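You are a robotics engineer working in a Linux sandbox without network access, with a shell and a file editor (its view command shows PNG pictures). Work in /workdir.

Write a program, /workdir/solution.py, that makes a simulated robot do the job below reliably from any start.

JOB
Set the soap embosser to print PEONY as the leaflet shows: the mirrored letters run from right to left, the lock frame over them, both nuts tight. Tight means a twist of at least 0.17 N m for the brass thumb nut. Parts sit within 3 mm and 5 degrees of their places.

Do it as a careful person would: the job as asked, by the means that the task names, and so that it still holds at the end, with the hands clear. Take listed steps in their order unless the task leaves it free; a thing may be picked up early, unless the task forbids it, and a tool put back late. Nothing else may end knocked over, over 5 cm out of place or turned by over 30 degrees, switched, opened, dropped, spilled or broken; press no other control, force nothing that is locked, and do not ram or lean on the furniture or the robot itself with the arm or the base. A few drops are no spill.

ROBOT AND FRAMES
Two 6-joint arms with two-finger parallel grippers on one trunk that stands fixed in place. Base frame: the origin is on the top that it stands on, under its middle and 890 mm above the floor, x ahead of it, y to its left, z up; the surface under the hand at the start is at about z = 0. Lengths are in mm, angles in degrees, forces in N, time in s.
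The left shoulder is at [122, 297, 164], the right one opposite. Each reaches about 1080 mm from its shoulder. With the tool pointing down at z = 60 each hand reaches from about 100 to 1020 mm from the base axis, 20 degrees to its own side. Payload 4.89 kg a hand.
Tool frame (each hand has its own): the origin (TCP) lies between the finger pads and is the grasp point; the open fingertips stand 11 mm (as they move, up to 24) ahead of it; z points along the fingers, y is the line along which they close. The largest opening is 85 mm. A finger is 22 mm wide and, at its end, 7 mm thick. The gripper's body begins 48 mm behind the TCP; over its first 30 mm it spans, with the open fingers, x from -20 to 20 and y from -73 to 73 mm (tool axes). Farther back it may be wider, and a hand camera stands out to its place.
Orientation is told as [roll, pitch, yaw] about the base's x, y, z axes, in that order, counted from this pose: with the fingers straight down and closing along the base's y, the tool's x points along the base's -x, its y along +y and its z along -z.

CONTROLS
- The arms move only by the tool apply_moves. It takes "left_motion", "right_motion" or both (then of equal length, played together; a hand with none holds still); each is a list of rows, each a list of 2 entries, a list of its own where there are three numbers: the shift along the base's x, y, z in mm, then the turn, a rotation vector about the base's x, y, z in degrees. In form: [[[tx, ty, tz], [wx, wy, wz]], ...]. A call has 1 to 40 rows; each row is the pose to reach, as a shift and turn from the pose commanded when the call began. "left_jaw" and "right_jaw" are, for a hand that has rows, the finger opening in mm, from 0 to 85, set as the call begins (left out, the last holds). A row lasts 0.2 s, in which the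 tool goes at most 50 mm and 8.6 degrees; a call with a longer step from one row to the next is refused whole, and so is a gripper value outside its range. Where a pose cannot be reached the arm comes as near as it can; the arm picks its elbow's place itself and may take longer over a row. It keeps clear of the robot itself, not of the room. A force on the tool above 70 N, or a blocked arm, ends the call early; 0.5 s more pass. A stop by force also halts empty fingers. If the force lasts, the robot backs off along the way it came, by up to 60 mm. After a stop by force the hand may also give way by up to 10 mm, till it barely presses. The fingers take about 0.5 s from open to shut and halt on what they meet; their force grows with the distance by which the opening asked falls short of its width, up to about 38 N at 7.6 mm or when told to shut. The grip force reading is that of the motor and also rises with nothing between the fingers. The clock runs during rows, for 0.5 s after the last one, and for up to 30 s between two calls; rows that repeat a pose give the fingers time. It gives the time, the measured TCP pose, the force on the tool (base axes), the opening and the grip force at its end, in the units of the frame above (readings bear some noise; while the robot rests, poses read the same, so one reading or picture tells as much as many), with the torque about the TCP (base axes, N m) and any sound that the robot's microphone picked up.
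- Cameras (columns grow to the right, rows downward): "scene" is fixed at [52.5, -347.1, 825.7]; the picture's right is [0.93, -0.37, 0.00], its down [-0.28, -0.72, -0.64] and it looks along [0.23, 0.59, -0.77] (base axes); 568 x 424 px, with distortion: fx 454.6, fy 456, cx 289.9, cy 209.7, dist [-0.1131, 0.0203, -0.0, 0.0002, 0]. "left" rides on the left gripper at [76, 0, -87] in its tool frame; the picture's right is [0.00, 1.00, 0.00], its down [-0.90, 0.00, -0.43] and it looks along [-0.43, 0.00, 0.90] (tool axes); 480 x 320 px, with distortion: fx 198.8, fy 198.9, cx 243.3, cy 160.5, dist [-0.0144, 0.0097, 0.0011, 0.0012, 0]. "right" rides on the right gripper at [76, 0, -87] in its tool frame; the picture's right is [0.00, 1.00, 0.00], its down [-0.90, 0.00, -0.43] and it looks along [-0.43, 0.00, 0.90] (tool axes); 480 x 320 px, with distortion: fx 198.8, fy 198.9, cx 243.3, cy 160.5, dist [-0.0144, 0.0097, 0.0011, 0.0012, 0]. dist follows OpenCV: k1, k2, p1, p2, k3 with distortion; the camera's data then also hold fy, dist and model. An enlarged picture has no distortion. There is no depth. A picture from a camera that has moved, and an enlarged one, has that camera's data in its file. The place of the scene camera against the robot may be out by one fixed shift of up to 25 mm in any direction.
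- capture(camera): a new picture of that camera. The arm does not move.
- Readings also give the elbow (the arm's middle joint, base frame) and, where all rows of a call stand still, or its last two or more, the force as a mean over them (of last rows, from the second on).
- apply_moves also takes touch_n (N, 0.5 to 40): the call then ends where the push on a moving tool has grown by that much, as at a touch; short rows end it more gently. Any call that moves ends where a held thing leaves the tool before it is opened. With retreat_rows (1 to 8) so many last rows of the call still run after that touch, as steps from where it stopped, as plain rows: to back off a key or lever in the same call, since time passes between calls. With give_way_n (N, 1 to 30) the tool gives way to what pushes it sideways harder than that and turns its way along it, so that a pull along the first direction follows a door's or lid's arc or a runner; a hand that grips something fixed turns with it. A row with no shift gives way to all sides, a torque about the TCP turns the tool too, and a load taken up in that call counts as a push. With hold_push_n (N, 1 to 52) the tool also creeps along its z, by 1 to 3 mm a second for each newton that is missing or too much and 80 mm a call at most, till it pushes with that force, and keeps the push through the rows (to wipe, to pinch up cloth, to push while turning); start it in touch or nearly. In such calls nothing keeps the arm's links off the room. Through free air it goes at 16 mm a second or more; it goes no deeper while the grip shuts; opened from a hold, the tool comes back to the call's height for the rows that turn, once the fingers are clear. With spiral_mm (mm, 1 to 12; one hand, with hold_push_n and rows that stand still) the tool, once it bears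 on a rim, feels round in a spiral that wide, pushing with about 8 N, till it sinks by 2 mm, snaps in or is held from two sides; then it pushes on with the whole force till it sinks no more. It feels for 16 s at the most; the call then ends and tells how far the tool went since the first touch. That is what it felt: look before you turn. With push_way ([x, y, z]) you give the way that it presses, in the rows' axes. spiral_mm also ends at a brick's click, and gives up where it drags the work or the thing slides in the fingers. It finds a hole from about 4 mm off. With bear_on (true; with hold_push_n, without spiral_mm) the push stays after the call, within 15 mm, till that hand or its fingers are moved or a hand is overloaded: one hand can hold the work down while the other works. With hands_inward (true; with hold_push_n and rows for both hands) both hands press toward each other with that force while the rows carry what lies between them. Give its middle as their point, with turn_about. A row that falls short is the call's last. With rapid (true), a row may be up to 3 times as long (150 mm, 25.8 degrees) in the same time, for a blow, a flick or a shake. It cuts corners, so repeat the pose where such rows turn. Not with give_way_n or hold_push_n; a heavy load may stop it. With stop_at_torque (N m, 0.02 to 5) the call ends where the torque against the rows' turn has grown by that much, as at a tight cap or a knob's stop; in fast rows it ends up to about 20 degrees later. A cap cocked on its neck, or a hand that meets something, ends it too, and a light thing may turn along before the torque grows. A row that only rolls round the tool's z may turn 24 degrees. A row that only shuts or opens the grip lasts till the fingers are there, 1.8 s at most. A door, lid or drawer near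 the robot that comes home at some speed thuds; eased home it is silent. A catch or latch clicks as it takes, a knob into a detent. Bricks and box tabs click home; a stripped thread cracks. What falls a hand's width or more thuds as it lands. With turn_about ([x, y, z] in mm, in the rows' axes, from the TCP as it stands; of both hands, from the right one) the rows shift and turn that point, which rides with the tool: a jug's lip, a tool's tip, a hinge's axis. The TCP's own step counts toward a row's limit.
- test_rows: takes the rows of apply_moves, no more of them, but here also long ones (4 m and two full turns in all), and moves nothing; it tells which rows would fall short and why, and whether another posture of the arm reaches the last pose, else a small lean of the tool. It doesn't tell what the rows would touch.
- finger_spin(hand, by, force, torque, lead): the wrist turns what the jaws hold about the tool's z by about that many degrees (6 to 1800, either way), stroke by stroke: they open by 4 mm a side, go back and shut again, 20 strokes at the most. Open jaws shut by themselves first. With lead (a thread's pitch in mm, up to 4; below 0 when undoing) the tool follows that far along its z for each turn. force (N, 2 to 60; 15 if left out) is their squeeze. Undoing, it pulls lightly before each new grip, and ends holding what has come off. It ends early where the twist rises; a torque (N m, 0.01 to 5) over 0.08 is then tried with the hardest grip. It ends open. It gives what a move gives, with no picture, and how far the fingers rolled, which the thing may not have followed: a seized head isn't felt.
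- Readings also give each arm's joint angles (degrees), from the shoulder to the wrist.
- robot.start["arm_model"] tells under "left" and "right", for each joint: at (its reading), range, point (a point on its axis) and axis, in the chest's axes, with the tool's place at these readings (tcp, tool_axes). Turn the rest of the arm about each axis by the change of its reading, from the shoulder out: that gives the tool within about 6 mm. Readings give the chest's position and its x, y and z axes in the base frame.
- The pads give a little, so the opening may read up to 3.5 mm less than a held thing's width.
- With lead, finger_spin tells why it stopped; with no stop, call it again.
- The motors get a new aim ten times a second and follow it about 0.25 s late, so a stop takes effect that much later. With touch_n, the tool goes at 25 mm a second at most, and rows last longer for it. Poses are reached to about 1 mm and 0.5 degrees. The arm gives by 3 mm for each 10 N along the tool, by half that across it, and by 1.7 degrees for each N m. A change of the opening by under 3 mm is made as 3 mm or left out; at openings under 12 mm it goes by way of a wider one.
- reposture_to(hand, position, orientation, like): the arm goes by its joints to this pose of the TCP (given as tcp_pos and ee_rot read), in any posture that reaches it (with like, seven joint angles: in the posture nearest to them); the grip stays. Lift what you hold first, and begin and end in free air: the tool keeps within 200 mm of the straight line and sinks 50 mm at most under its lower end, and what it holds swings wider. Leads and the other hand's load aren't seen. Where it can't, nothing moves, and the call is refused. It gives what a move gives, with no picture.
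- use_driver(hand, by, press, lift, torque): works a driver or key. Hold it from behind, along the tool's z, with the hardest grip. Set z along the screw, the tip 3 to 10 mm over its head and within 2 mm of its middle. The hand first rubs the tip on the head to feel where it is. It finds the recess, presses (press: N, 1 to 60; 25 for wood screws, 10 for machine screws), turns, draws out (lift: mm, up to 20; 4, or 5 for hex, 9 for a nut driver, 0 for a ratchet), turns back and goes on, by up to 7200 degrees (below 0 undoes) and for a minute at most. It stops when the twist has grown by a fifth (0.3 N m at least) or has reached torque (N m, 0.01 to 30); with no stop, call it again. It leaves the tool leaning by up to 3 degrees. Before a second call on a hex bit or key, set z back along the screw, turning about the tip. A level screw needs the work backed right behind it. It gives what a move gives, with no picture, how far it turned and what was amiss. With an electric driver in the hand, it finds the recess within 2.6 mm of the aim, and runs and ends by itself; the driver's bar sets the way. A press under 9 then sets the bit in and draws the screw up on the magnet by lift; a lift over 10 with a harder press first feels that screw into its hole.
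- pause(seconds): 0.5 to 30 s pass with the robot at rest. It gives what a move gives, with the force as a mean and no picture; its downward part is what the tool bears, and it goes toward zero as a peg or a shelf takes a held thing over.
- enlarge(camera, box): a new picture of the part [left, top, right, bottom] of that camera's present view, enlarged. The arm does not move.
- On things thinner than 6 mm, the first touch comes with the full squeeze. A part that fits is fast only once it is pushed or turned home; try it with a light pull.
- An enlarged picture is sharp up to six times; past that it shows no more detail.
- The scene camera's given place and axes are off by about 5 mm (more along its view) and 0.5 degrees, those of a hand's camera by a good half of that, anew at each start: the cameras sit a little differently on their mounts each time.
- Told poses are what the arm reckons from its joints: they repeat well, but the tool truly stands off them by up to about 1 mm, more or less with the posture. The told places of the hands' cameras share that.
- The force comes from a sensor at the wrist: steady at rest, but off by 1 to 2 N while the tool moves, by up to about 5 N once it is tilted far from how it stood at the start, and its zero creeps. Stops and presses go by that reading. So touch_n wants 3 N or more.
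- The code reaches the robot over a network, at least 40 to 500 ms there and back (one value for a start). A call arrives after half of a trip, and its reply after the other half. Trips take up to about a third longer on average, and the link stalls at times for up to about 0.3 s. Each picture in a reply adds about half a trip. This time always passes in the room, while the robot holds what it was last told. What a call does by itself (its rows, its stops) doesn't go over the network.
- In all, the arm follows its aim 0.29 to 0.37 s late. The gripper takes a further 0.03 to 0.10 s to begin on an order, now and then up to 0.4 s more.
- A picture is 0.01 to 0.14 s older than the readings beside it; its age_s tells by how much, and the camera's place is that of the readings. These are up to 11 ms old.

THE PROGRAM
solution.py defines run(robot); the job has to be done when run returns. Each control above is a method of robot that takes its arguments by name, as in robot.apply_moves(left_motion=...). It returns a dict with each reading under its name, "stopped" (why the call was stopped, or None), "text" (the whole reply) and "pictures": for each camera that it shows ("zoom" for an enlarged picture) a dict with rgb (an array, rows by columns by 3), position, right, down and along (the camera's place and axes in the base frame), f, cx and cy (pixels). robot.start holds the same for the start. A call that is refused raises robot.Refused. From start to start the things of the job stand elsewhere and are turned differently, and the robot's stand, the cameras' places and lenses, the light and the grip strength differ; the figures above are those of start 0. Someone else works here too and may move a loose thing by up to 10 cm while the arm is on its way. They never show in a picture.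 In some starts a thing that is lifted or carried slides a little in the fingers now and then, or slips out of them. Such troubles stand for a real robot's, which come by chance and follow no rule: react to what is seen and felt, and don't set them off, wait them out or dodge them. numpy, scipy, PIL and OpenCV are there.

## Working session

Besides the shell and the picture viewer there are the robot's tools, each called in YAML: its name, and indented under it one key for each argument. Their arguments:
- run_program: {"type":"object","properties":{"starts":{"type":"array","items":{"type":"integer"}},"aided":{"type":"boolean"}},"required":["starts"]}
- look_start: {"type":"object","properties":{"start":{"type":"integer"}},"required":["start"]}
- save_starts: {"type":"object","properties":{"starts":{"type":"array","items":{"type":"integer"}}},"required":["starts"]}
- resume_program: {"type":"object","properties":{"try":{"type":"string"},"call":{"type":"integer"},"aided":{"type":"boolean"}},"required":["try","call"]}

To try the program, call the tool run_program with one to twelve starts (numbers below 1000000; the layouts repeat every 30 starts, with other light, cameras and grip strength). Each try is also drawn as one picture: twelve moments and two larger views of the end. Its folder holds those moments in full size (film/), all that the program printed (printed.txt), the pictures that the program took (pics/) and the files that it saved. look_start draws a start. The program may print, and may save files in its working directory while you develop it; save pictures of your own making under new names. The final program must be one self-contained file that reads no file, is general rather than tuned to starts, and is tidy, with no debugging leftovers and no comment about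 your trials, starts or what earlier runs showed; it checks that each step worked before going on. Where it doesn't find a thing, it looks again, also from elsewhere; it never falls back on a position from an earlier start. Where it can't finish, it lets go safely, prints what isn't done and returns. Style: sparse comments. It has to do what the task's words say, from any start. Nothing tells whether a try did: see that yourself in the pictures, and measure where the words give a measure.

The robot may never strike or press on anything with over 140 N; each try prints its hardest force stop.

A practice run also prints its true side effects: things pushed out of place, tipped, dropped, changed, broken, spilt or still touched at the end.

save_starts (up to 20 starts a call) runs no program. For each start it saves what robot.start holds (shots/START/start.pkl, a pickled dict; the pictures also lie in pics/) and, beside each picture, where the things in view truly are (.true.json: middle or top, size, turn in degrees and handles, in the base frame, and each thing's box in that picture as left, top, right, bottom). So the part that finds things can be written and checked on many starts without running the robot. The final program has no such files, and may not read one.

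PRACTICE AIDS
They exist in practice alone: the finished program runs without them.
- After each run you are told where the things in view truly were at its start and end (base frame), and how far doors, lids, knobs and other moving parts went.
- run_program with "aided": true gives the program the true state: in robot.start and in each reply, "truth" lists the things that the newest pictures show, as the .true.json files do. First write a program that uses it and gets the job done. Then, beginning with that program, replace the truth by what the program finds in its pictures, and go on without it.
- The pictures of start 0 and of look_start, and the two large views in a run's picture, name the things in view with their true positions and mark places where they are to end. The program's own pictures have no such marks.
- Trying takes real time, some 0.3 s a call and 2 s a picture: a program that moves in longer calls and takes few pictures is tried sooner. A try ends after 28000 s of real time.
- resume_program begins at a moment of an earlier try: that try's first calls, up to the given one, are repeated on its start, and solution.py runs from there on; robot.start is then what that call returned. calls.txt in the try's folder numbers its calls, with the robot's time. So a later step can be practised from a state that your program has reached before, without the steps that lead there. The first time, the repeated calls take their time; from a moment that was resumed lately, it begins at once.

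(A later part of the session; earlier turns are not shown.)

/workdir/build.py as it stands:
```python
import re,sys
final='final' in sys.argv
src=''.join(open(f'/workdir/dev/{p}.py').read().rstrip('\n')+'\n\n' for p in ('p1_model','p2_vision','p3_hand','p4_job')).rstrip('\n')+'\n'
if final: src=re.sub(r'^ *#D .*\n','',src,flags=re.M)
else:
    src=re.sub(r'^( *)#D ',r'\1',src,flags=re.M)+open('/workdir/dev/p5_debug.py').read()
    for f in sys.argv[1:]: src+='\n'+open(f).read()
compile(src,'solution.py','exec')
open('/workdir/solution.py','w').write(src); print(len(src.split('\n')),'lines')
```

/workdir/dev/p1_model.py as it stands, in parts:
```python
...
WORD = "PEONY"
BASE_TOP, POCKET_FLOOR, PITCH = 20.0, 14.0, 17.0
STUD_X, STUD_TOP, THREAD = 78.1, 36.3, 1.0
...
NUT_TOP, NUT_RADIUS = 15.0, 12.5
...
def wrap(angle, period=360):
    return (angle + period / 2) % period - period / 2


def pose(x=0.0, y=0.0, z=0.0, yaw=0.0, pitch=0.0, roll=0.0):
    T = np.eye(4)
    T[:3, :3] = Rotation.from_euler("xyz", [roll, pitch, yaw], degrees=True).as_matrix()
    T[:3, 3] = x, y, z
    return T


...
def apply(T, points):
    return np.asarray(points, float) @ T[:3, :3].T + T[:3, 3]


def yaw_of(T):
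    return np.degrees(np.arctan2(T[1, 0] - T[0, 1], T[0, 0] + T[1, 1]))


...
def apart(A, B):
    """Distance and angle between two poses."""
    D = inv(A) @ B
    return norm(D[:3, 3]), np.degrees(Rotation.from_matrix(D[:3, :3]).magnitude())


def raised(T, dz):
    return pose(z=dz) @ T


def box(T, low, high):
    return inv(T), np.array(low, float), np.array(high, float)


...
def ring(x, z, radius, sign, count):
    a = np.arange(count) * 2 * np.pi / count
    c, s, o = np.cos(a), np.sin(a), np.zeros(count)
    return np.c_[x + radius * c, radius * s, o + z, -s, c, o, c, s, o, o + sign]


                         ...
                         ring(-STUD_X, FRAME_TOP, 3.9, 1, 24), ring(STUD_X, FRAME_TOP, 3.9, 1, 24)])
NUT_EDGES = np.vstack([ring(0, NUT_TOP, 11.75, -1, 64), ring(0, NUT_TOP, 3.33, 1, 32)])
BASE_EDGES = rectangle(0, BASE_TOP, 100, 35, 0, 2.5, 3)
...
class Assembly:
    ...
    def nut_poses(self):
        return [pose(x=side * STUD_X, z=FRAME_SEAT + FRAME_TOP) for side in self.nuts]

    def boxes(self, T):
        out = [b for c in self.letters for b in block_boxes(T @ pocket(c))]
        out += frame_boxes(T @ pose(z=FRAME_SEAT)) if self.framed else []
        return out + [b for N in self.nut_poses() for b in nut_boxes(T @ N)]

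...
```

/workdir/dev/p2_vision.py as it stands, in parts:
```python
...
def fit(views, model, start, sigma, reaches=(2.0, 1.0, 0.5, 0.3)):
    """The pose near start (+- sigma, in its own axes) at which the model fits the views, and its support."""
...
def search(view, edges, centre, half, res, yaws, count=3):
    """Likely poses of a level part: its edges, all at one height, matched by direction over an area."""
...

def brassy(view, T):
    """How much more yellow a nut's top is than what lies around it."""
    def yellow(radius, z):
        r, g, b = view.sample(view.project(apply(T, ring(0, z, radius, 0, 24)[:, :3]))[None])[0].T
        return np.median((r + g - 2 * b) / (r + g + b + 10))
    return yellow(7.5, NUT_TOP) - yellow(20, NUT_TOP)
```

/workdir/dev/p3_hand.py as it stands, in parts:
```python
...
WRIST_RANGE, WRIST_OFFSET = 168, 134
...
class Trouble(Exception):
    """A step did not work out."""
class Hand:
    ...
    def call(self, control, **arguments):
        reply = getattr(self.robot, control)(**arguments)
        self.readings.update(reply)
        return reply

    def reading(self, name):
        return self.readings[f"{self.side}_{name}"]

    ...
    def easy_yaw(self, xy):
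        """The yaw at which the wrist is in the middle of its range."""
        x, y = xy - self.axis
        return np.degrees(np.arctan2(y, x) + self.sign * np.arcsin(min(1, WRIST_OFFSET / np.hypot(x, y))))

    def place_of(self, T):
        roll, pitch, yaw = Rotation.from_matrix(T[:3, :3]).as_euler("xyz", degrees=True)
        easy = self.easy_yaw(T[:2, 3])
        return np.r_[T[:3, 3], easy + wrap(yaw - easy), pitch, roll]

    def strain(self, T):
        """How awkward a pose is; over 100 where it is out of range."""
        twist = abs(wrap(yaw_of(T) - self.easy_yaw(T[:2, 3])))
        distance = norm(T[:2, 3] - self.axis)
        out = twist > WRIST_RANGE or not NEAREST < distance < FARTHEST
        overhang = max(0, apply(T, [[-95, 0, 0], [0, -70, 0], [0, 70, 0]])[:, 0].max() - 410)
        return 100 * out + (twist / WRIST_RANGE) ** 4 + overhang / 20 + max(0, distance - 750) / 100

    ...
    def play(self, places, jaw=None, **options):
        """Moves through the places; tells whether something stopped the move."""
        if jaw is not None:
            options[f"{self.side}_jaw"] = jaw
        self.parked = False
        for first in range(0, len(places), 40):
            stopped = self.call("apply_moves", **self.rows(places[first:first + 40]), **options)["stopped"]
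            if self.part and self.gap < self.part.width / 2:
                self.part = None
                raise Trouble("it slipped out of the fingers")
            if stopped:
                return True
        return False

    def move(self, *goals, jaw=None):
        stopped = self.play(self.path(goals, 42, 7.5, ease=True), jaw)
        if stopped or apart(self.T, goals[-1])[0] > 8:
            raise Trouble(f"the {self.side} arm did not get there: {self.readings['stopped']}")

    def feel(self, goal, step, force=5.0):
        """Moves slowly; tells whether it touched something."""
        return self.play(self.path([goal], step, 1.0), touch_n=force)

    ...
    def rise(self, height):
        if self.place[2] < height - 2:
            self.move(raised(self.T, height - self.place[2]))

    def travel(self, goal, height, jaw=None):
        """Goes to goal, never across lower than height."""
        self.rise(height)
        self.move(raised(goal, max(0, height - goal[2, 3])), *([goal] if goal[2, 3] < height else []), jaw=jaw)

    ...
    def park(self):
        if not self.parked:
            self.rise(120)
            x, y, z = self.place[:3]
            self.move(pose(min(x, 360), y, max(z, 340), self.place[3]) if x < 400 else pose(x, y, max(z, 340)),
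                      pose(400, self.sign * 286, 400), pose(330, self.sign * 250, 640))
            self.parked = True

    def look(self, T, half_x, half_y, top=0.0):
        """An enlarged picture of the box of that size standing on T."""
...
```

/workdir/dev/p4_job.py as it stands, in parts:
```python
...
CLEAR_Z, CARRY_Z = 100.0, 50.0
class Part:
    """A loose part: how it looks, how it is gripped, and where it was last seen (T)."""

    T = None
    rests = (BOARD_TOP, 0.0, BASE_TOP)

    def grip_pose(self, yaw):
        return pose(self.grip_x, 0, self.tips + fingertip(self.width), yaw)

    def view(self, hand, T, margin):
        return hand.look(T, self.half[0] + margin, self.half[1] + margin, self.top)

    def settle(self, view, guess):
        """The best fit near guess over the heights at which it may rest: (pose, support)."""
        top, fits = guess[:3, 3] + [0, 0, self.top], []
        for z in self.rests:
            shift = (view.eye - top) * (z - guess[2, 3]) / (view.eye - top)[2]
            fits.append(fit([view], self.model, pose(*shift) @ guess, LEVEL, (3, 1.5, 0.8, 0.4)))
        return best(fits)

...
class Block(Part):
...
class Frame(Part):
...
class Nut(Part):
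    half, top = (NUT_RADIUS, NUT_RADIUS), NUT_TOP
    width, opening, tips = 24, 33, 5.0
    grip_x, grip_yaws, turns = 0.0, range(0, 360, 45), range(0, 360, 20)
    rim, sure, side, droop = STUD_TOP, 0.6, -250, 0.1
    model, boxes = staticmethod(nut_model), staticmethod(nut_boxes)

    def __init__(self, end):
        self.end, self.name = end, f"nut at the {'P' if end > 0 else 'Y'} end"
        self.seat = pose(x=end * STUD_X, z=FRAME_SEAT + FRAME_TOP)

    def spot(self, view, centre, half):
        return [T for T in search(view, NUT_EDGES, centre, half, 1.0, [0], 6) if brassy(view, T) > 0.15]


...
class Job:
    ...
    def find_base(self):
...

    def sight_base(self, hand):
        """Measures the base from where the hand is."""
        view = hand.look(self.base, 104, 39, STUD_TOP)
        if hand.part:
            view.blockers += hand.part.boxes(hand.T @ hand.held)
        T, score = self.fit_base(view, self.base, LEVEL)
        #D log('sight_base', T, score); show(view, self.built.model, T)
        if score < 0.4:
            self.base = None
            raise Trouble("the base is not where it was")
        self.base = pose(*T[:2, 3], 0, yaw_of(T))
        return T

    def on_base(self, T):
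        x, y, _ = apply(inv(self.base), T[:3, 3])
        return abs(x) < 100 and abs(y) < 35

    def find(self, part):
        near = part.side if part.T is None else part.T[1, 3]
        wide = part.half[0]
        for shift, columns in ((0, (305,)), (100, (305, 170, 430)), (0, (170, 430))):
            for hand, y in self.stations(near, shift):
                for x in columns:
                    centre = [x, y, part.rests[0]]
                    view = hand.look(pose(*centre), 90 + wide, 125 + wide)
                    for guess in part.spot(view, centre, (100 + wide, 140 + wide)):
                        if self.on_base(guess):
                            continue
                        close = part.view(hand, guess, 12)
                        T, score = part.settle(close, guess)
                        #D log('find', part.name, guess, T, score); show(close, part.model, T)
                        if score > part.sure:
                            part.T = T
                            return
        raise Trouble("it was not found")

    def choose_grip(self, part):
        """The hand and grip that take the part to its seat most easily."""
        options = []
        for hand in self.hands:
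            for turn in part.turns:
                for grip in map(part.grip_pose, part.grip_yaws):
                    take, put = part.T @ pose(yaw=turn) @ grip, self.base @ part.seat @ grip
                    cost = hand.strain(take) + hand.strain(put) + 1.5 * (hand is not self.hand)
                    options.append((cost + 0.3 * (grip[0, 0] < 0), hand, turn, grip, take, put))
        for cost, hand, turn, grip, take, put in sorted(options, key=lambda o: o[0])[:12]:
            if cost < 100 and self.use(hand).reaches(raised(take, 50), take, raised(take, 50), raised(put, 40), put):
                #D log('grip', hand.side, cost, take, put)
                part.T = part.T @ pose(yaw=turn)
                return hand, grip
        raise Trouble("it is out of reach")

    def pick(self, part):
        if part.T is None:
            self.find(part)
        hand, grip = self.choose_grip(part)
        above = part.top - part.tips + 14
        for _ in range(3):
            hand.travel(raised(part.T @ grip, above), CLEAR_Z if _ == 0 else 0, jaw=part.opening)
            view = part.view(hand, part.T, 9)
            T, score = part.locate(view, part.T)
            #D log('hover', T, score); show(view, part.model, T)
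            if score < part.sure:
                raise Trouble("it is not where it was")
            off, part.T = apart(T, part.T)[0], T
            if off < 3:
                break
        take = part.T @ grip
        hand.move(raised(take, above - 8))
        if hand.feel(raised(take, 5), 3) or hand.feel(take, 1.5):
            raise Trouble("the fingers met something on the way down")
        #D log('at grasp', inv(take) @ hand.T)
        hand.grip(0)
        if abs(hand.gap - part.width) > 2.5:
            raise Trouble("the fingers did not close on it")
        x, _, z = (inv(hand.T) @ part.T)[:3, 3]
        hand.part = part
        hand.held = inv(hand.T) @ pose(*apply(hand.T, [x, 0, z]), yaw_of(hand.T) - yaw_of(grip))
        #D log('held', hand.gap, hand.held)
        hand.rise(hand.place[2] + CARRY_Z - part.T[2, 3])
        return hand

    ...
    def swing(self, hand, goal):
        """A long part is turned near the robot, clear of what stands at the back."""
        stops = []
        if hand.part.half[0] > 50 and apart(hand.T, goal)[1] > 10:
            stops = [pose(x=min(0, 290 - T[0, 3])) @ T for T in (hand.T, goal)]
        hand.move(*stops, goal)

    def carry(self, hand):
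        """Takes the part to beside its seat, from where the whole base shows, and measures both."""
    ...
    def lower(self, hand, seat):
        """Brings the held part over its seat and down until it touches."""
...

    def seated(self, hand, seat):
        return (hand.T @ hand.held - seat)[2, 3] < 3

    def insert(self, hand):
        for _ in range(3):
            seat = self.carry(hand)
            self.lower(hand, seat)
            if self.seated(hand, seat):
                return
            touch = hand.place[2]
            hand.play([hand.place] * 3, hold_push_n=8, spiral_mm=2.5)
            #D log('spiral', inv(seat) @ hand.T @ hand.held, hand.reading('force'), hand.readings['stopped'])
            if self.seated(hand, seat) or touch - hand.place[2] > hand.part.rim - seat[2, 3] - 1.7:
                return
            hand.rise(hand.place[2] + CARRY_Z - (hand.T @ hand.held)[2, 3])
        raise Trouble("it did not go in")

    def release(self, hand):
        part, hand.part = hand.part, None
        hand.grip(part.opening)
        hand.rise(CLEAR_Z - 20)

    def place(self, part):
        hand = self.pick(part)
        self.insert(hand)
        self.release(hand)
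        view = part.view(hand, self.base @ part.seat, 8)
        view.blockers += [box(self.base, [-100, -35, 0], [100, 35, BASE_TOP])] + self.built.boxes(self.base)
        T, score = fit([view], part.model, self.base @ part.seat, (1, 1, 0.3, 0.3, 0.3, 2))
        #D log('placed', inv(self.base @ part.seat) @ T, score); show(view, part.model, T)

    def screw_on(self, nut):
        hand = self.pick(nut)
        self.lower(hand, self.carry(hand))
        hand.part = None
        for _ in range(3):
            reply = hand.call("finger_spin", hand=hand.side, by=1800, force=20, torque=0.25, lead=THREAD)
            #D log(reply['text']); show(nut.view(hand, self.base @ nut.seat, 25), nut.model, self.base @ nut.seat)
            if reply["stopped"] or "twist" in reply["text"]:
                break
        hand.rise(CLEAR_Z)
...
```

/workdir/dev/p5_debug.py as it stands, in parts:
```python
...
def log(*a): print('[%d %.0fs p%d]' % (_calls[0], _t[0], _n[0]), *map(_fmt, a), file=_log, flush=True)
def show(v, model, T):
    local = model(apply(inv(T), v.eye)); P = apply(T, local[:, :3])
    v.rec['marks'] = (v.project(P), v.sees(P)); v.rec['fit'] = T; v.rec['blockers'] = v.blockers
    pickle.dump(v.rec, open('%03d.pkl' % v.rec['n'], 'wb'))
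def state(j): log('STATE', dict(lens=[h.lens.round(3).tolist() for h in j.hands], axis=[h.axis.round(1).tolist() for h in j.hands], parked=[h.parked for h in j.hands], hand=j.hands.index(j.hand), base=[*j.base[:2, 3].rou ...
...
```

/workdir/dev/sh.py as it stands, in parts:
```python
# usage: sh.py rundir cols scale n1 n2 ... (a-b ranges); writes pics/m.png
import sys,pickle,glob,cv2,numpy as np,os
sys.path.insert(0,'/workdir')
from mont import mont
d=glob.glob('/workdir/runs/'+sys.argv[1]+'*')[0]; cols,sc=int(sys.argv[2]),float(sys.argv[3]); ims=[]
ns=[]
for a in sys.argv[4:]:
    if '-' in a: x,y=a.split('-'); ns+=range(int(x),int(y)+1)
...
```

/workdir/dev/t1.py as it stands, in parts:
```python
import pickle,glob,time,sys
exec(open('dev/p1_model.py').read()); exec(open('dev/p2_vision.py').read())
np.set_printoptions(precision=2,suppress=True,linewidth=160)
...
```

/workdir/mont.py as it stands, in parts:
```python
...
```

```bash
cd /workdir && python dev/sh.py 024 4 1 1 3 4 5 6 7 8 9 10 15 17 27; cp pics/m.png pics/m1.png; PLAIN=1 python dev/sh.py 024 3 1.3 3 17 36; grep -A28 "^\[22 524s p7\] t:" runs/024_start3/log.txt | cut -c1-200
```

```text
[22 524s p7] t: 524.2
left_tcp_pos: [330.1, 250.1, 639.6]
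left_ee_rot: [-0.1, 0.1, 0.1]
left_force: [-0.6, -0.6, 0.1]
left_mean force: [-0.71, -0.64, 0.26]
left_wrist_torque: [0.1, -0.07, 0.01]
left_finger_gap: 85.2
left_gripper_force: 0.0
left_joint angles: [7.3, -8.9, 0.0, 49.5, 40.6, 89.9, 7.4]
left_elbow: [-6.0, 421.0, 584.0]
right_tcp_pos: [331.9, -59.3, 55.4]
right_ee_rot: [-0.4, -0.9, 44.1]
right_force: [0.2, 0.2, -0.9]
right_mean force: [0.15, 0.1, -0.69]
right_wrist_torque: [-0.02, 0.02, 0.0]
right_finger_gap: 37.2
right_gripper_force: 0.0
right_joint angles: [35.9, 8.4, 0.0, 128.9, 138.3, 90.3, -8.2]
right_elbow: [106.1, -378.0, 583.9]
chest position: [0.0, -0.1, 164.2]
chest axes: [[1.0, 0.0, 0.0], [0.0, 1.0, 0.0], [0.0, 0.0, 1.0]]
fingers rolled: 362.0
strokes: 5
stopped: the twist at the wrist rose to the torque asked for
[24 526s p8] STATE {'lens': [[-3.79, 0.964, -7.745, 0.138, 0.215, 0.264, 0.272, -0.097, -0.44], [0.007, -2.288, 5.325, -0.195, -0.188, -0.143, 0.172, 0.068, -0.244]], 'axis': [[60.0, -420.1], [60.0, 4
[27 529s p10] find nut at the Y end <229.00 -439.00 8.00 | 0.00 0.00 0.00> <225.74 -440.27 0.00 | -0.00 0.00 0.00> 0.12
[40 558s p16] find nut at the Y end <295.00 -365.00 8.00 | 0.00 0.00 0.00> <294.86 -365.04 8.01 | -0.00 0.00 -0.00> 0.96
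[40 558s p16] grip right 0.00 <294.86 -365.04 37.04 | -30.00 0.00 -0.00> <203.51 28.78 58.03 | 56.80 0.00 0.00>
[42 562s p17] hover <295.17 -365.42 8.03 | -122.18 0.00 0.00> 0.47
```

View /workdir/pics/m1.png

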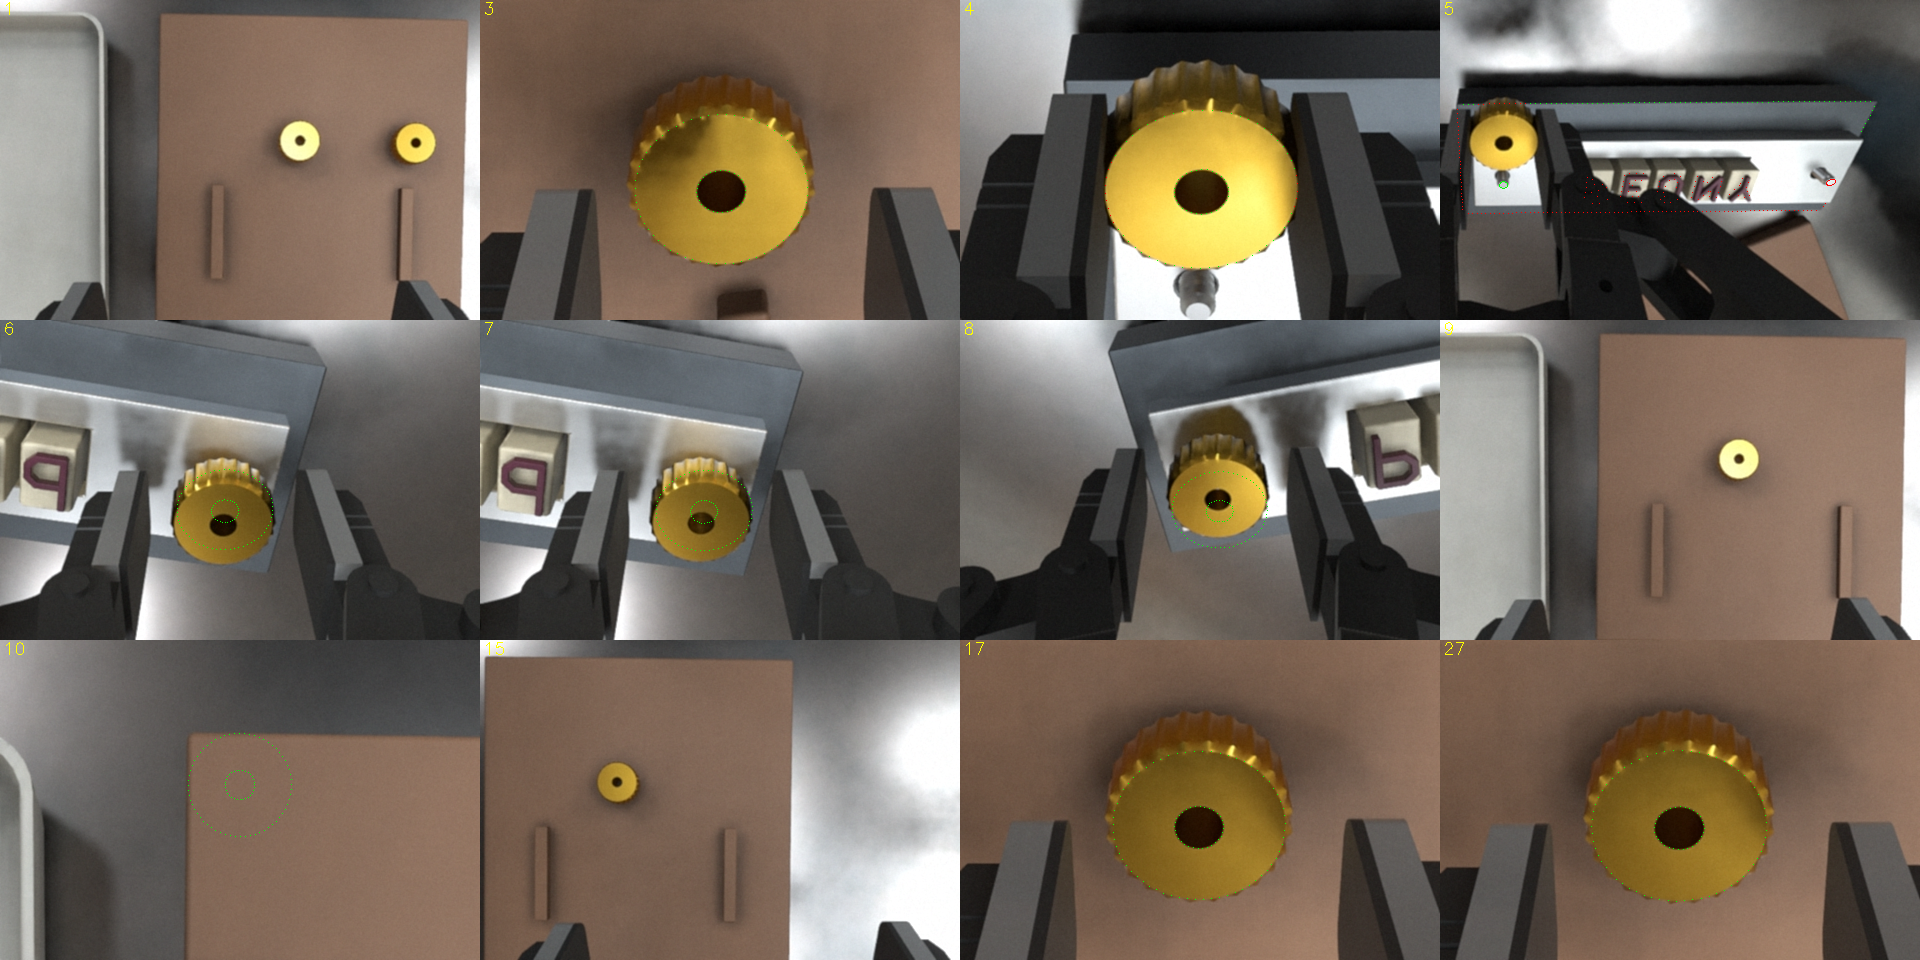

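```bash
cd /workdir && python - <<'E'
s=open('dev/p1_model.py').read()
s=s.replace("ring(0, NUT_TOP, 11.75, -1, 64)","ring(0, NUT_TOP, 11.75, 0, 64)")
open('dev/p1_model.py','w').write(s)
s=open('dev/p2_vision.py').read()
s=s[:s.index('def brassy')].rstrip('\n')+'\n'
open('dev/p2_vision.py','w').write(s)
s=open('dev/p3_hand.py').read()
s=s.replace('''                self.part = None
                raise Trouble("it slipped''','''                self.part.T, self.part.seen, self.part = self.T @ self.held, False, None
                raise Trouble("it slipped''')
open('dev/p3_hand.py','w').write(s)
s=open('dev/p4_job.py').read()
s=s.replace("    T = None\n","    T, seen = None, False\n")
s=s.replace('''        return [T for T in search(view, NUT_EDGES, centre, half, 1.0, [0], 6) if brassy(view, T) > 0.15]''',
'''        return [T for T in search(view, NUT_EDGES, centre, half, 1.0, [0], 6) if self.settle(view, T)[1] > 0.4]''')
s=s.replace('''    def on_base(self, T):
        x, y, _ = apply(inv(self.base), T[:3, 3])
        return abs(x) < 100 and abs(y) < 35
''','''    def fixed(self, T):
        """Whether that is a nut which is on already."""
        return any(norm((self.base @ N - T)[:2, 3]) < 22 for N in self.built.nut_poses())
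''').replace("if self.on_base(guess):","if self.fixed(guess):").replace("                            part.T = T\n                            return","                            part.T, part.seen = T, True\n                            return")
s=s.replace('''        if part.T is None:
            self.find(part)
        hand, grip = self.choose_grip(part)
        above = part.top - part.tips + 14
        for _ in range(3):
            hand.travel(raised(part.T @ grip, above), CLEAR_Z if _ == 0 else 0, jaw=part.opening)''','''        self.find(part)
        hand, grip = self.choose_grip(part)
        above = part.top - part.tips + 14
        for height in (CLEAR_Z, 0, 0):
            hand.travel(raised(part.T @ grip, above), height, jaw=part.opening)''')
s=s.replace('''        if hand.feel(raised(take, 5), 3) or hand.feel(take, 1.5):
            raise Trouble("the fingers met something on the way down")''','''        if hand.feel(raised(take, 5), 3) or hand.feel(take, 1.5):
            if hand.place[2] > take[2, 3] + 3.5:
                raise Trouble("the fingers met something on the way down")
            hand.move(raised(hand.T, 1))''')
s=s.replace("    T, seen = None, False\n","    T = None\n").replace("part.T, part.seen = T, True","part.T = T")
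s=s[:s.index("    def seated(self")]+'''    def seated(self, hand, seat):
        return (hand.T @ hand.held - seat)[2, 3] < 3

    def caught(self, hand, seat):
        """Gives the nut its first turn and tries it with a light pull."""
        if (hand.T @ hand.held - seat)[2, 3] > STUD_TOP - seat[2, 3] + 4:
            return False
        start = hand.T
        turns = [seat @ pose(yaw=a) @ inv(seat) @ start for a in np.linspace(0, -140, 21)]
        hand.play([hand.place_of(T) for T in turns[1:]], hold_push_n=4)
        down = hand.T
        #D log('turned', inv(seat) @ hand.T @ hand.held, hand.reading('force'), hand.readings['stopped'])
        holds = hand.feel(raised(down, 5), 1, force=3)
        #D log('pulled', holds, inv(seat) @ hand.T @ hand.held, hand.reading('force'))
        if not holds:
            hand.move(raised(start, 5))
            hand.feel(raised(start, -3), 1)
        return holds

    def insert(self, hand, home):
        for _ in range(3):
            seat = self.carry(hand)
            self.lower(hand, seat)
            if home(hand, seat):
                return seat
            touch = hand.place[2]
            hand.play([hand.place] * 3, hold_push_n=8, spiral_mm=2.5)
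            #D log('spiral', inv(seat) @ hand.T @ hand.held, hand.reading('force'), hand.readings['stopped'])
            if home(hand, seat) or touch - hand.place[2] > hand.part.rim - seat[2, 3] - 1.7:
                return seat
            hand.rise(hand.place[2] + CARRY_Z - (hand.T @ hand.held)[2, 3])
        raise Trouble("it did not go in")

    def release(self, hand):
        part, hand.part = hand.part, None
        part.T = hand.T @ hand.held
        hand.grip(part.opening)

    def put_back(self):
        """Sets a part that is still held down where it was taken."""
        hand = self.hand
        if hand.part:
            goal = hand.part.T @ inv(hand.held)
            hand.rise(hand.place[2] + CARRY_Z - (hand.T @ hand.held)[2, 3])
            self.swing(hand, raised(goal, CARRY_Z - hand.part.T[2, 3]))
            hand.feel(raised(goal, -5), 2)
            self.release(hand)
        if not hand.parked:
            hand.rise(CLEAR_Z)

    def in_place(self, hand, part):
        base = self.sight_base(hand)
        view = part.view(hand, base @ part.seat, 8)
        view.blockers += [box(base, [-100, -35, 0], [100, 35, BASE_TOP])] + self.built.boxes(base)
        T, score = fit([view], part.model, base @ part.seat, (1, 1, 0.3, 0.3, 0.3, 2))
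        #D log('in_place', inv(base @ part.seat) @ T, score); show(view, part.model, T)
        return score > part.sure and apart(T, base @ part.seat)[0] < 1.8

    def place(self, part):
        hand = self.pick(part)
        self.insert(hand, self.seated)
        self.release(hand)
        hand.rise(CLEAR_Z - 20)
        if not self.in_place(hand, part):
            raise Trouble("it does not sit in its place")

    def screw_on(self, nut):
        hand = self.pick(nut)
        seat = self.insert(hand, self.caught)
        self.release(hand)
        hand.move(pose(*seat[:2, 3], seat[2, 3] + 5.2, hand.place[3]) @ nut.grip_pose(0))
        for _ in range(5):
            reply = hand.call("finger_spin", hand=hand.side, by=1800, force=20, torque=0.25, lead=THREAD)
            #D log('spin', hand.T, reply['fingers rolled'] if 'fingers rolled' in reply else list(reply), reply['stopped'])
            if reply["stopped"]:
                break
        hand.rise(CLEAR_Z - 10)
        if not self.in_place(hand, nut):
            raise Trouble("it does not sit in its place")

    def attempt(self, name, step, subject):
        for _ in range(5):
            try:
                self.put_back()
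                if self.base is None:
                    self.find_base()
                step(subject)
                #D state(self)
                return
            except Trouble as trouble:
                print(f"{name}: {trouble}")
                #D show(self.hand.look(pose(*self.hand.place[:2]), 120, 120), frame_model, pose(z=-1000))
        raise Trouble(name)

    def run(self):
        self.hands[0].park()
        for hand in self.hands:
            self.attempt("camera", self.calibrate, hand)
        for letter in WORD:
            self.attempt(letter, self.place, Block(letter))
            self.built.letters.append(letter)
        self.attempt("frame", self.place, Frame())
        self.built.framed = True
        for end in (1, -1):
            self.attempt("nut", self.screw_on, Nut(end))
            self.built.nuts.append(end)


def run(robot):
    try:
        Job(robot).run()
    except Trouble as trouble:
        print("Not done:", trouble)
'''
s=s.replace('''        base = self.sight_base(hand)
        view = part.view''','''        base = self.sight_base(hand, part)
        view = part.view''').replace('''    def sight_base(self, hand):''','''    def sight_base(self, hand, new=None):''').replace('''            view.blockers += hand.part.boxes(hand.T @ hand.held)
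''','''            view.blockers += hand.part.boxes(hand.T @ hand.held)
        if new:
            view.blockers += new.boxes(self.base @ new.seat)
''')
s=s.replace('''                    cost = hand.strain(take) + hand.strain(put) + 1.5 * (hand is not self.hand)
''','''                    cost = hand.strain(take) + hand.strain(put) + 1.5 * (hand is not self.hand)
                    cost += 100 * (wrap(yaw_of(put) - hand.easy_yaw(put[:2, 3])) - part.first_turn < -WRIST_RANGE)
''').replace("    T = None\n","    T, first_turn = None, 0\n").replace("    rim, sure, side, droop = STUD_TOP, 0.6, -250, 0.1\n","    rim, sure, side, droop = STUD_TOP, 0.6, -250, 0.1\n    first_turn = 140\n").replace("np.linspace(0, -140, 21)","np.linspace(0, -hand.part.first_turn, 21)")
open('dev/p4_job.py','w').write(s)
s=open('dev/p3_hand.py').read()
s=s.replace("self.part.T, self.part.seen, self.part = self.T @ self.held, False, None","self.part.T, self.part = self.T @ self.held, None")
open('dev/p3_hand.py','w').write(s)
E
python build.py
```

```text
1079 lines
```

run_program:
  starts: [0,1,2,4]

```text
start 0: the program ran to its end; ended at 205 s after 89 calls; force stops 0; side effects: none; picture: runs/025_start0/film.png
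truly, at the start (base frame, mm): embosser base middle [273.0, 97.0, 18.0], turned -159.0 degrees; letter p block middle [344.0, 330.0, 21.0], turned -86.0 degrees; letter e block middle [289.0, 413.0, 21.0], turned 25.0 degrees; letter o block middle [275.0, 337.0, 21.0], turned -45.0 degrees; letter n block middle [337.0, 465.0, 21.0], turned 176.0 degrees; letter y block middle [339.0, 378.0, 21.0], turned -82.0 degrees; lock frame middle [352.0, -109.0, 19.0], turned -78.0 degrees; brass thumb nut middle [255.0, -88.0, 16.0], turned -78.0 degrees; brass thumb nut middle [299.0, -94.0, 16.0], turned -155.0 degrees; letter t block middle [334.0, 426.0, 21.0], turned -88.0 degrees; soap embosser leaflet middle [588.0, 263.0, 133.0], turned -77.0 degrees; letter board middle [296.0, 398.0, 4.0], turned -84.0 degrees; letter m block middle [249.0, 465.0, 21.0], turned -81.0 degrees; letter l block middle [259.0, 370.0, 21.0], turned -82.0 degrees; soap loaf middle [579.0, -61.0, 49.0], turned 14.0 degrees; lock frame board middle [313.0, -117.0, 8.0], turned -78.0 degrees
truly, at the end (base frame, mm): embosser base middle [273.0, 97.0, 18.0], turned -159.0 degrees; letter p block middle [241.0, 85.0, 27.0], turned -159.0 degrees; letter e block middle [289.0, 413.0, 21.0], turned 25.0 degrees; letter o block middle [275.0, 337.0, 21.0], turned -45.0 degrees; letter n block middle [337.0, 465.0, 21.0], turned 176.0 degrees; letter y block middle [339.0, 378.0, 21.0], turned -82.0 degrees; lock frame middle [352.0, -109.0, 19.0], turned -78.0 degrees; brass thumb nut middle [255.0, -88.0, 16.0], turned -78.0 degrees; brass thumb nut middle [299.0, -94.0, 16.0], turned -155.0 degrees
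E: it is out of reach
E: it is out of reach
E: it is out of reach
E: it is out of reach
E: it is out of reach
Not done: E

start 1: the program ran to its end; ended at 744 s after 255 calls; force stops 0; side effects: none; picture: runs/025_start1/film.png
truly, at the start (base frame, mm): embosser base middle [267.0, -62.0, 18.0], turned 23.0 degrees; letter p block middle [357.0, 175.0, 21.0], turned -86.0 degrees; letter e block middle [298.0, 268.0, 21.0], turned 49.0 degrees; letter o block middle [278.0, 166.0, 21.0], turned -86.0 degrees; letter n block middle [342.0, 318.0, 21.0], turned -81.0 degrees; letter y block middle [352.0, 222.0, 21.0], turned -82.0 degrees; lock frame middle [343.0, -314.0, 19.0], turned -95.0 degrees; brass thumb nut middle [257.0, -266.0, 16.0], turned -95.0 degrees; brass thumb nut middle [294.0, -310.0, 16.0], turned -107.0 degrees; soap embosser leaflet middle [582.0, 94.0, 133.0], turned -97.0 degrees; soap loaf middle [608.0, -304.0, 49.0], turned 14.0 degrees; soap loaf middle [579.0, -211.0, 49.0], turned 14.0 degrees; scrap tub middle [650.0, -540.0, 40.0], turned -87.0 degrees; lock frame board middle [303.0, -311.0, 8.0], turned -95.0 degrees; letter t block middle [347.0, 270.0, 21.0], turned -88.0 degrees; soap box flap middle [554.0, -698.0, 117.0], turned to 135.0 degrees (shut 0.0, open 135.0)
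truly, at the end (base frame, mm): embosser base middle [266.0, -62.0, 18.0], turned 23.0 degrees; letter p block middle [235.0, -75.0, 27.0], turned -157.0 degrees; letter e block middle [251.0, -68.0, 27.0], turned -157.0 degrees; letter o block middle [266.0, -62.0, 27.0], turned -158.0 degrees; letter n block middle [281.0, -55.0, 27.0], turned -157.0 degrees; letter y block middle [298.0, -49.0, 27.0], turned -157.0 degrees; lock frame middle [266.0, -62.0, 25.0], turned -157.0 degrees; brass thumb nut middle [194.0, -92.0, 36.0], turned -153.0 degrees; brass thumb nut middle [338.0, -32.0, 37.0], turned 147.0 degrees; letter l block middle [273.0, 214.0, 21.0], turned -82.0 degrees; soap embosser leaflet middle [582.0, 94.0, 133.0], turned -97.0 degrees; letter board middle [310.0, 242.0, 4.0], turned -84.0 degrees; lock frame board middle [303.0, -311.0, 8.0], turned -95.0 degrees; soap loaf middle [579.0, -211.0, 49.0], turned 14.0 degrees; letter t block middle [347.0, 270.0, 21.0], turned -88.0 degrees; letter m block middle [263.0, 310.0, 21.0], turned -81.0 degrees
truly, parts that move: soap box flap turns from 0 (shut) to 135 (open) degrees: 135 at the start, 135 to 135 on the way, 135 at the end
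N: it is not where it was

start 2: the program ran to its end; ended at 872 s after 350 calls; force stops 0; side effects: st nut is still touched; picture: runs/025_start2/film.png
truly, at the start (base frame, mm): embosser base middle [354.0, 12.0, 18.0], turned 84.0 degrees; letter p block middle [344.0, 229.0, 21.0], turned -89.0 degrees; letter e block middle [297.0, 347.0, 21.0], turned -28.0 degrees; letter o block middle [305.0, 238.0, 21.0], turned 28.0 degrees; letter n block middle [337.0, 373.0, 21.0], turned -84.0 degrees; letter y block middle [342.0, 277.0, 21.0], turned -85.0 degrees; lock frame middle [348.0, -254.0, 19.0], turned -88.0 degrees; brass thumb nut middle [257.0, -217.0, 16.0], turned -88.0 degrees; brass thumb nut middle [275.0, -312.0, 16.0], turned -117.0 degrees; soap embosser leaflet middle [532.0, 200.0, 133.0], turned -86.0 degrees; soap loaf middle [579.0, -161.0, 49.0], turned 14.0 degrees; soap loaf middle [608.0, -254.0, 49.0], turned 14.0 degrees; letter t block middle [339.0, 325.0, 21.0], turned -91.0 degrees; letter board middle [301.0, 299.0, 4.0], turned -87.0 degrees; letter l block middle [262.0, 273.0, 21.0], turned -85.0 degrees; letter m block middle [257.0, 369.0, 21.0], turned -84.0 degrees
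truly, at the end (base frame, mm): embosser base middle [353.0, 12.0, 18.0], turned 83.0 degrees; letter p block middle [349.0, -22.0, 27.0], turned -97.0 degrees; letter e block middle [351.0, -5.0, 27.0], turned -96.0 degrees; letter o block middle [353.0, 12.0, 27.0], turned -97.0 degrees; letter n block middle [355.0, 29.0, 27.0], turned 83.0 degrees; letter y block middle [357.0, 45.0, 27.0], turned -96.0 degrees; lock frame middle [354.0, 12.0, 25.0], turned 84.0 degrees; brass thumb nut middle [344.0, -66.0, 36.0], turned 102.0 degrees; brass thumb nut middle [346.0, -67.0, 54.0], turned -67.0 degrees; lock frame board middle [309.0, -256.0, 8.0], turned -88.0 degrees; soap loaf middle [579.0, -161.0, 49.0], turned 14.0 degrees; soap embosser leaflet middle [532.0, 200.0, 133.0], turned -86.0 degrees; soap loaf middle [608.0, -254.0, 49.0], turned 14.0 degrees; letter l block middle [262.0, 273.0, 21.0], turned -85.0 degrees; letter board middle [301.0, 299.0, 4.0], turned -87.0 degrees; letter t block middle [339.0, 325.0, 21.0], turned -91.0 degrees
E: it is not where it was
nut: it slipped out of the fingers
nut: it does not sit in its place
nut: it did not go in
nut: it did not go in
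nut: it did not go in
Not done: nut

start 4: the program ran to its end; ended at 716 s after 252 calls; force stops 0; side effects: none; picture: runs/025_start4/film.png
truly, at the start (base frame, mm): embosser base middle [278.0, -41.0, 18.0], turned 82.0 degrees; letter p block middle [315.0, 265.0, 21.0], turned -174.0 degrees; letter e block middle [309.0, 187.0, 21.0], turned -19.0 degrees; letter o block middle [273.0, 178.0, 21.0], turned -93.0 degrees; letter n block middle [277.0, 269.0, 21.0], turned -74.0 degrees; letter y block middle [353.0, 225.0, 21.0], turned -89.0 degrees; lock frame middle [345.0, -314.0, 19.0], turned -90.0 degrees; brass thumb nut middle [280.0, -243.0, 16.0], turned -80.0 degrees; brass thumb nut middle [246.0, -383.0, 16.0], turned 135.0 degrees; soap embosser leaflet middle [572.0, 113.0, 133.0], turned -96.0 degrees; scrap tub middle [650.0, -540.0, 40.0], turned -87.0 degrees; soap crumb middle [631.0, -515.0, 6.0], turned 70.0 degrees; soap loaf middle [608.0, -304.0, 49.0], turned 14.0 degrees; soap crumb middle [620.0, -545.0, 6.0], turned 150.0 degrees; soap box flap middle [554.0, -698.0, 117.0], turned to 135.0 degrees (shut 0.0, open 135.0); rubber stamp middle [620.0, -690.0, 36.0], turned -90.0 degrees
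truly, at the end (base frame, mm): embosser base middle [275.0, -41.0, 18.0], turned 82.0 degrees; letter p block middle [270.0, -74.0, 27.0], turned -98.0 degrees; letter e block middle [272.0, -57.0, 27.0], turned -98.0 degrees; letter o block middle [275.0, -40.0, 27.0], turned -98.0 degrees; letter n block middle [277.0, -24.0, 27.0], turned -98.0 degrees; letter y block middle [279.0, -7.0, 27.0], turned -98.0 degrees; lock frame middle [275.0, -41.0, 25.0], turned -98.0 degrees; brass thumb nut middle [264.0, -118.0, 36.0], turned 97.0 degrees; brass thumb nut middle [285.0, 37.0, 37.0], turned 73.0 degrees; letter l block middle [273.0, 226.0, 21.0], turned -89.0 degrees; letter board middle [314.0, 250.0, 4.0], turned -91.0 degrees; soap embosser leaflet middle [572.0, 113.0, 133.0], turned -96.0 degrees; letter m block middle [275.0, 322.0, 21.0], turned -88.0 degrees; lock frame board middle [305.0, -313.0, 8.0], turned -90.0 degrees; soap loaf middle [579.0, -211.0, 49.0], turned 14.0 degrees
truly, parts that move: soap box flap turns from 0 (shut) to 135 (open) degrees: 135 at the start, 135 to 135 on the way, 135 at the end
camera: the views of the base did not agree
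```

```bash
cd /workdir; for r in runs/02[5-8]*; do echo == $r; grep -h "TROUBLE\|STOPPED\|SOUND\|SLID\|spin\|pulled\|turned\|in_place\|Error\|end, cpu" $r/log.txt | cut -c1-170; done
```

```text
== runs/025_start0
[50 120s p19] in_place <0.45 -0.24 0.01 | 0.28 0.09 -0.06> 0.89
[57 143s p22] TROUBLE it is out of reach
[62 158s p25] TROUBLE it is out of reach
[67 173s p28] TROUBLE it is out of reach
[72 188s p31] TROUBLE it is out of reach
[77 203s p34] TROUBLE it is out of reach
[78 203s p35] TROUBLE E
[78 203s p35] end, cpu 14.21
== runs/025_start1
[51 103s p19] in_place <-0.01 -0.36 -0.02 | 0.41 0.05 -0.09> 0.94
[77 150s p26] in_place <-0.06 -0.18 0.03 | 0.45 0.07 -0.04> 0.90
[99 194s p33] in_place <0.54 -0.28 -0.06 | 0.05 0.10 -0.07> 0.95
[105 209s p36] TROUBLE it is not where it was
[132 255s p44] in_place <0.56 -0.07 -0.09 | 0.00 0.05 -0.05> 0.96
[145 281s p48] SLID
[156 294s p51] in_place <-0.22 0.12 -0.10 | 0.31 0.05 -0.03> 0.93
[185 352s p58] in_place <0.01 -0.31 0.09 | 0.35 -0.16 0.00> 0.91
[206 398s p63] turned <1.07 1.29 5.59 | -139.99 0.21 -0.36> [-2.6, -5.8, 1.2] None
[207 399s p63] pulled True <1.14 1.25 5.59 | -140.19 0.35 -0.50> [0.3, -3.3, -0.4]
[210 465s p63] spin <194.40 -91.10 58.80 | -102.80 -0.70 0.50> 1020.00 None
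[211 525s p63] spin <194.30 -91.80 55.50 | -102.70 -0.40 -0.60> 900.00 None
[212 560s p63] STOPPED finger_spin the twist at the wrist rose to the torque asked for <194.20 -91.60 54.10 | 12.00 0.40 0.20> 36.40
[212 560s p63] spin <194.20 -91.60 54.10 | 12.00 0.40 0.20> 278.00 the twist at the wrist rose to the torque asked for
[215 561s p65] in_place <0.48 0.11 -0.13 | 0.00 0.03 -0.01> 0.96
[235 590s p70] turned <1.55 1.12 4.98 | -139.65 0.12 -0.20> [-1.6, -3.3, 4.9] None
[236 592s p70] pulled True <1.49 1.12 4.98 | -139.75 0.12 -0.10> [-0.1, 0.7, -0.7]
[239 656s p70] spin <338.10 -31.40 60.20 | -117.60 0.60 -0.50> 900.00 None
[240 730s p70] spin <337.60 -31.60 57.60 | -47.20 0.50 0.70> 829.00 None
[241 742s p70] STOPPED finger_spin the twist at the wrist rose to the torque asked for <337.80 -31.50 57.60 | -77.10 0.80 0.30> 36.40
[241 742s p70] spin <337.80 -31.50 57.60 | -77.10 0.80 0.30> 13.00 the twist at the wrist rose to the torque asked for
[244 744s p72] in_place <0.15 0.21 0.11 | -0.00 -0.01 0.06> 0.80
[244 744s p72] end, cpu 18.40
== runs/025_start2
[42 91s p17] SLID
[50 104s p20] in_place <-0.00 0.09 0.03 | -0.15 0.02 0.02> 0.94
[58 120s p24] TROUBLE it is not where it was
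[85 167s p32] in_place <0.18 -0.17 -0.16 | 0.13 -0.06 -0.06> 0.95
[100 201s p36] SLID
[108 214s p39] in_place <0.10 -0.32 -0.05 | 0.34 0.07 0.01> 0.91
[123 248s p44] SLID
[131 260s p47] in_place <0.02 -0.03 0.03 | -0.14 0.01 -0.07> 0.89
[144 284s p51] SLID
[153 303s p54] in_place <-0.24 0.36 0.01 | 0.59 0.03 0.01> 0.91
[169 342s p58] SLID
[177 355s p61] in_place <-0.27 0.49 0.13 | 0.02 -0.39 -0.03> 0.93
[188 373s p64] STOPPED apply_moves stopped in row 2 (right hand): the held thing left the tool; the commanded pose is now the measured one <255.90 -218.50 79.40 | 15.10 0
[188 373s p64] TROUBLE it slipped out of the fingers
[208 402s p70] turned <-0.47 -1.27 5.26 | -139.81 -0.13 0.30> [-7.5, -0.8, 0.6] None
[209 403s p70] pulled True <-0.38 -0.76 5.36 | -139.91 -0.05 0.37> [-4.0, -2.6, 0.8]
[212 468s p70] spin <345.60 -65.80 60.30 | -121.20 -0.50 -0.40> 920.00 None
[213 529s p70] spin <344.50 -65.80 58.30 | -121.10 0.40 -0.60> 900.00 None
[214 574s p70] STOPPED finger_spin the twist at the wrist rose to the torque asked for <344.20 -65.70 56.50 | 27.20 0.30 0.80> 37.10
[214 574s p70] spin <344.20 -65.70 56.50 | 27.20 0.30 0.80> 381.00 the twist at the wrist rose to the torque asked for
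[217 576s p72] in_place <-1.89 -0.10 -0.07 | 0.00 -0.03 -0.02> 0.93
[217 576s p72] TROUBLE it does not sit in its place
[259 671s p87] TROUBLE it did not go in
[299 772s p97] TROUBLE it did not go in
[337 872s p107] TROUBLE it did not go in
[338 872s p108] TROUBLE nut
[338 872s p108] end, cpu 24.53
== runs/025_start4
[28 69s p12] TROUBLE the views of the base did not agree
[54 115s p24] SLID
[66 129s p27] in_place <0.10 -0.12 -0.02 | -0.31 -0.09 -0.14> 0.93
[87 165s p34] in_place <0.64 -0.27 -0.04 | -0.27 0.09 -0.09> 0.90
[109 203s p41] in_place <0.38 -0.35 0.09 | -0.19 0.09 -0.06> 0.88
[131 240s p48] in_place <0.02 -0.25 -0.17 | -0.48 0.01 -0.15> 0.94
[153 281s p55] in_place <0.30 -0.35 -0.07 | 0.16 0.06 -0.05> 0.81
[180 329s p62] in_place <-0.15 0.46 0.55 | 0.33 0.07 -0.04> 0.87
[202 363s p67] turned <0.95 -0.53 5.51 | -139.61 0.15 0.72> [-1.7, -6.4, 4.9] None
[203 364s p67] pulled True <0.89 -0.50 5.52 | -139.91 0.15 0.86> [0.1, -3.1, 1.6]
[206 426s p67] spin <266.90 -118.10 60.20 | -112.50 -0.50 -0.50> 910.00 None
[207 488s p67] spin <265.70 -118.30 57.30 | -113.00 -0.40 -0.70> 900.00 None
[208 533s p67] STOPPED finger_spin the twist at the wrist rose to the torque asked for <264.90 -117.90 55.60 | 19.80 1.20 0.20> 37.60
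[208 533s p67] spin <264.90 -117.90 55.60 | 19.80 1.20 0.20> 383.00 the twist at the wrist rose to the torque asked for
[211 534s p69] in_place <-0.88 -0.38 -0.11 | 0.00 -0.03 -0.03> 0.96
[236 580s p75] turned <0.82 -0.96 5.71 | -140.03 0.08 0.07> [-4.3, -2.4, 3.7] None
[237 581s p75] pulled True <0.83 -0.91 5.71 | -140.13 0.15 -0.00> [-3.6, -2.7, 0.6]
[240 644s p75] spin <286.10 36.60 60.60 | 166.10 0.10 0.70> 900.00 None
[241 714s p75] STOPPED finger_spin it turns too hard, or the strokes slip, at about 0.21 N m <284.90 37.00 57.70 | -92.30 -0.60 -0.50> 37.60
[241 714s p75] spin <284.90 37.00 57.70 | -92.30 -0.60 -0.50> 773.00 it turns too hard, or the strokes slip, at about 0.21 N m
[244 715s p77] in_place <0.29 0.16 0.11 | 0.00 -0.10 -0.01> 0.78
[244 715s p77] end, cpu 17.76
```

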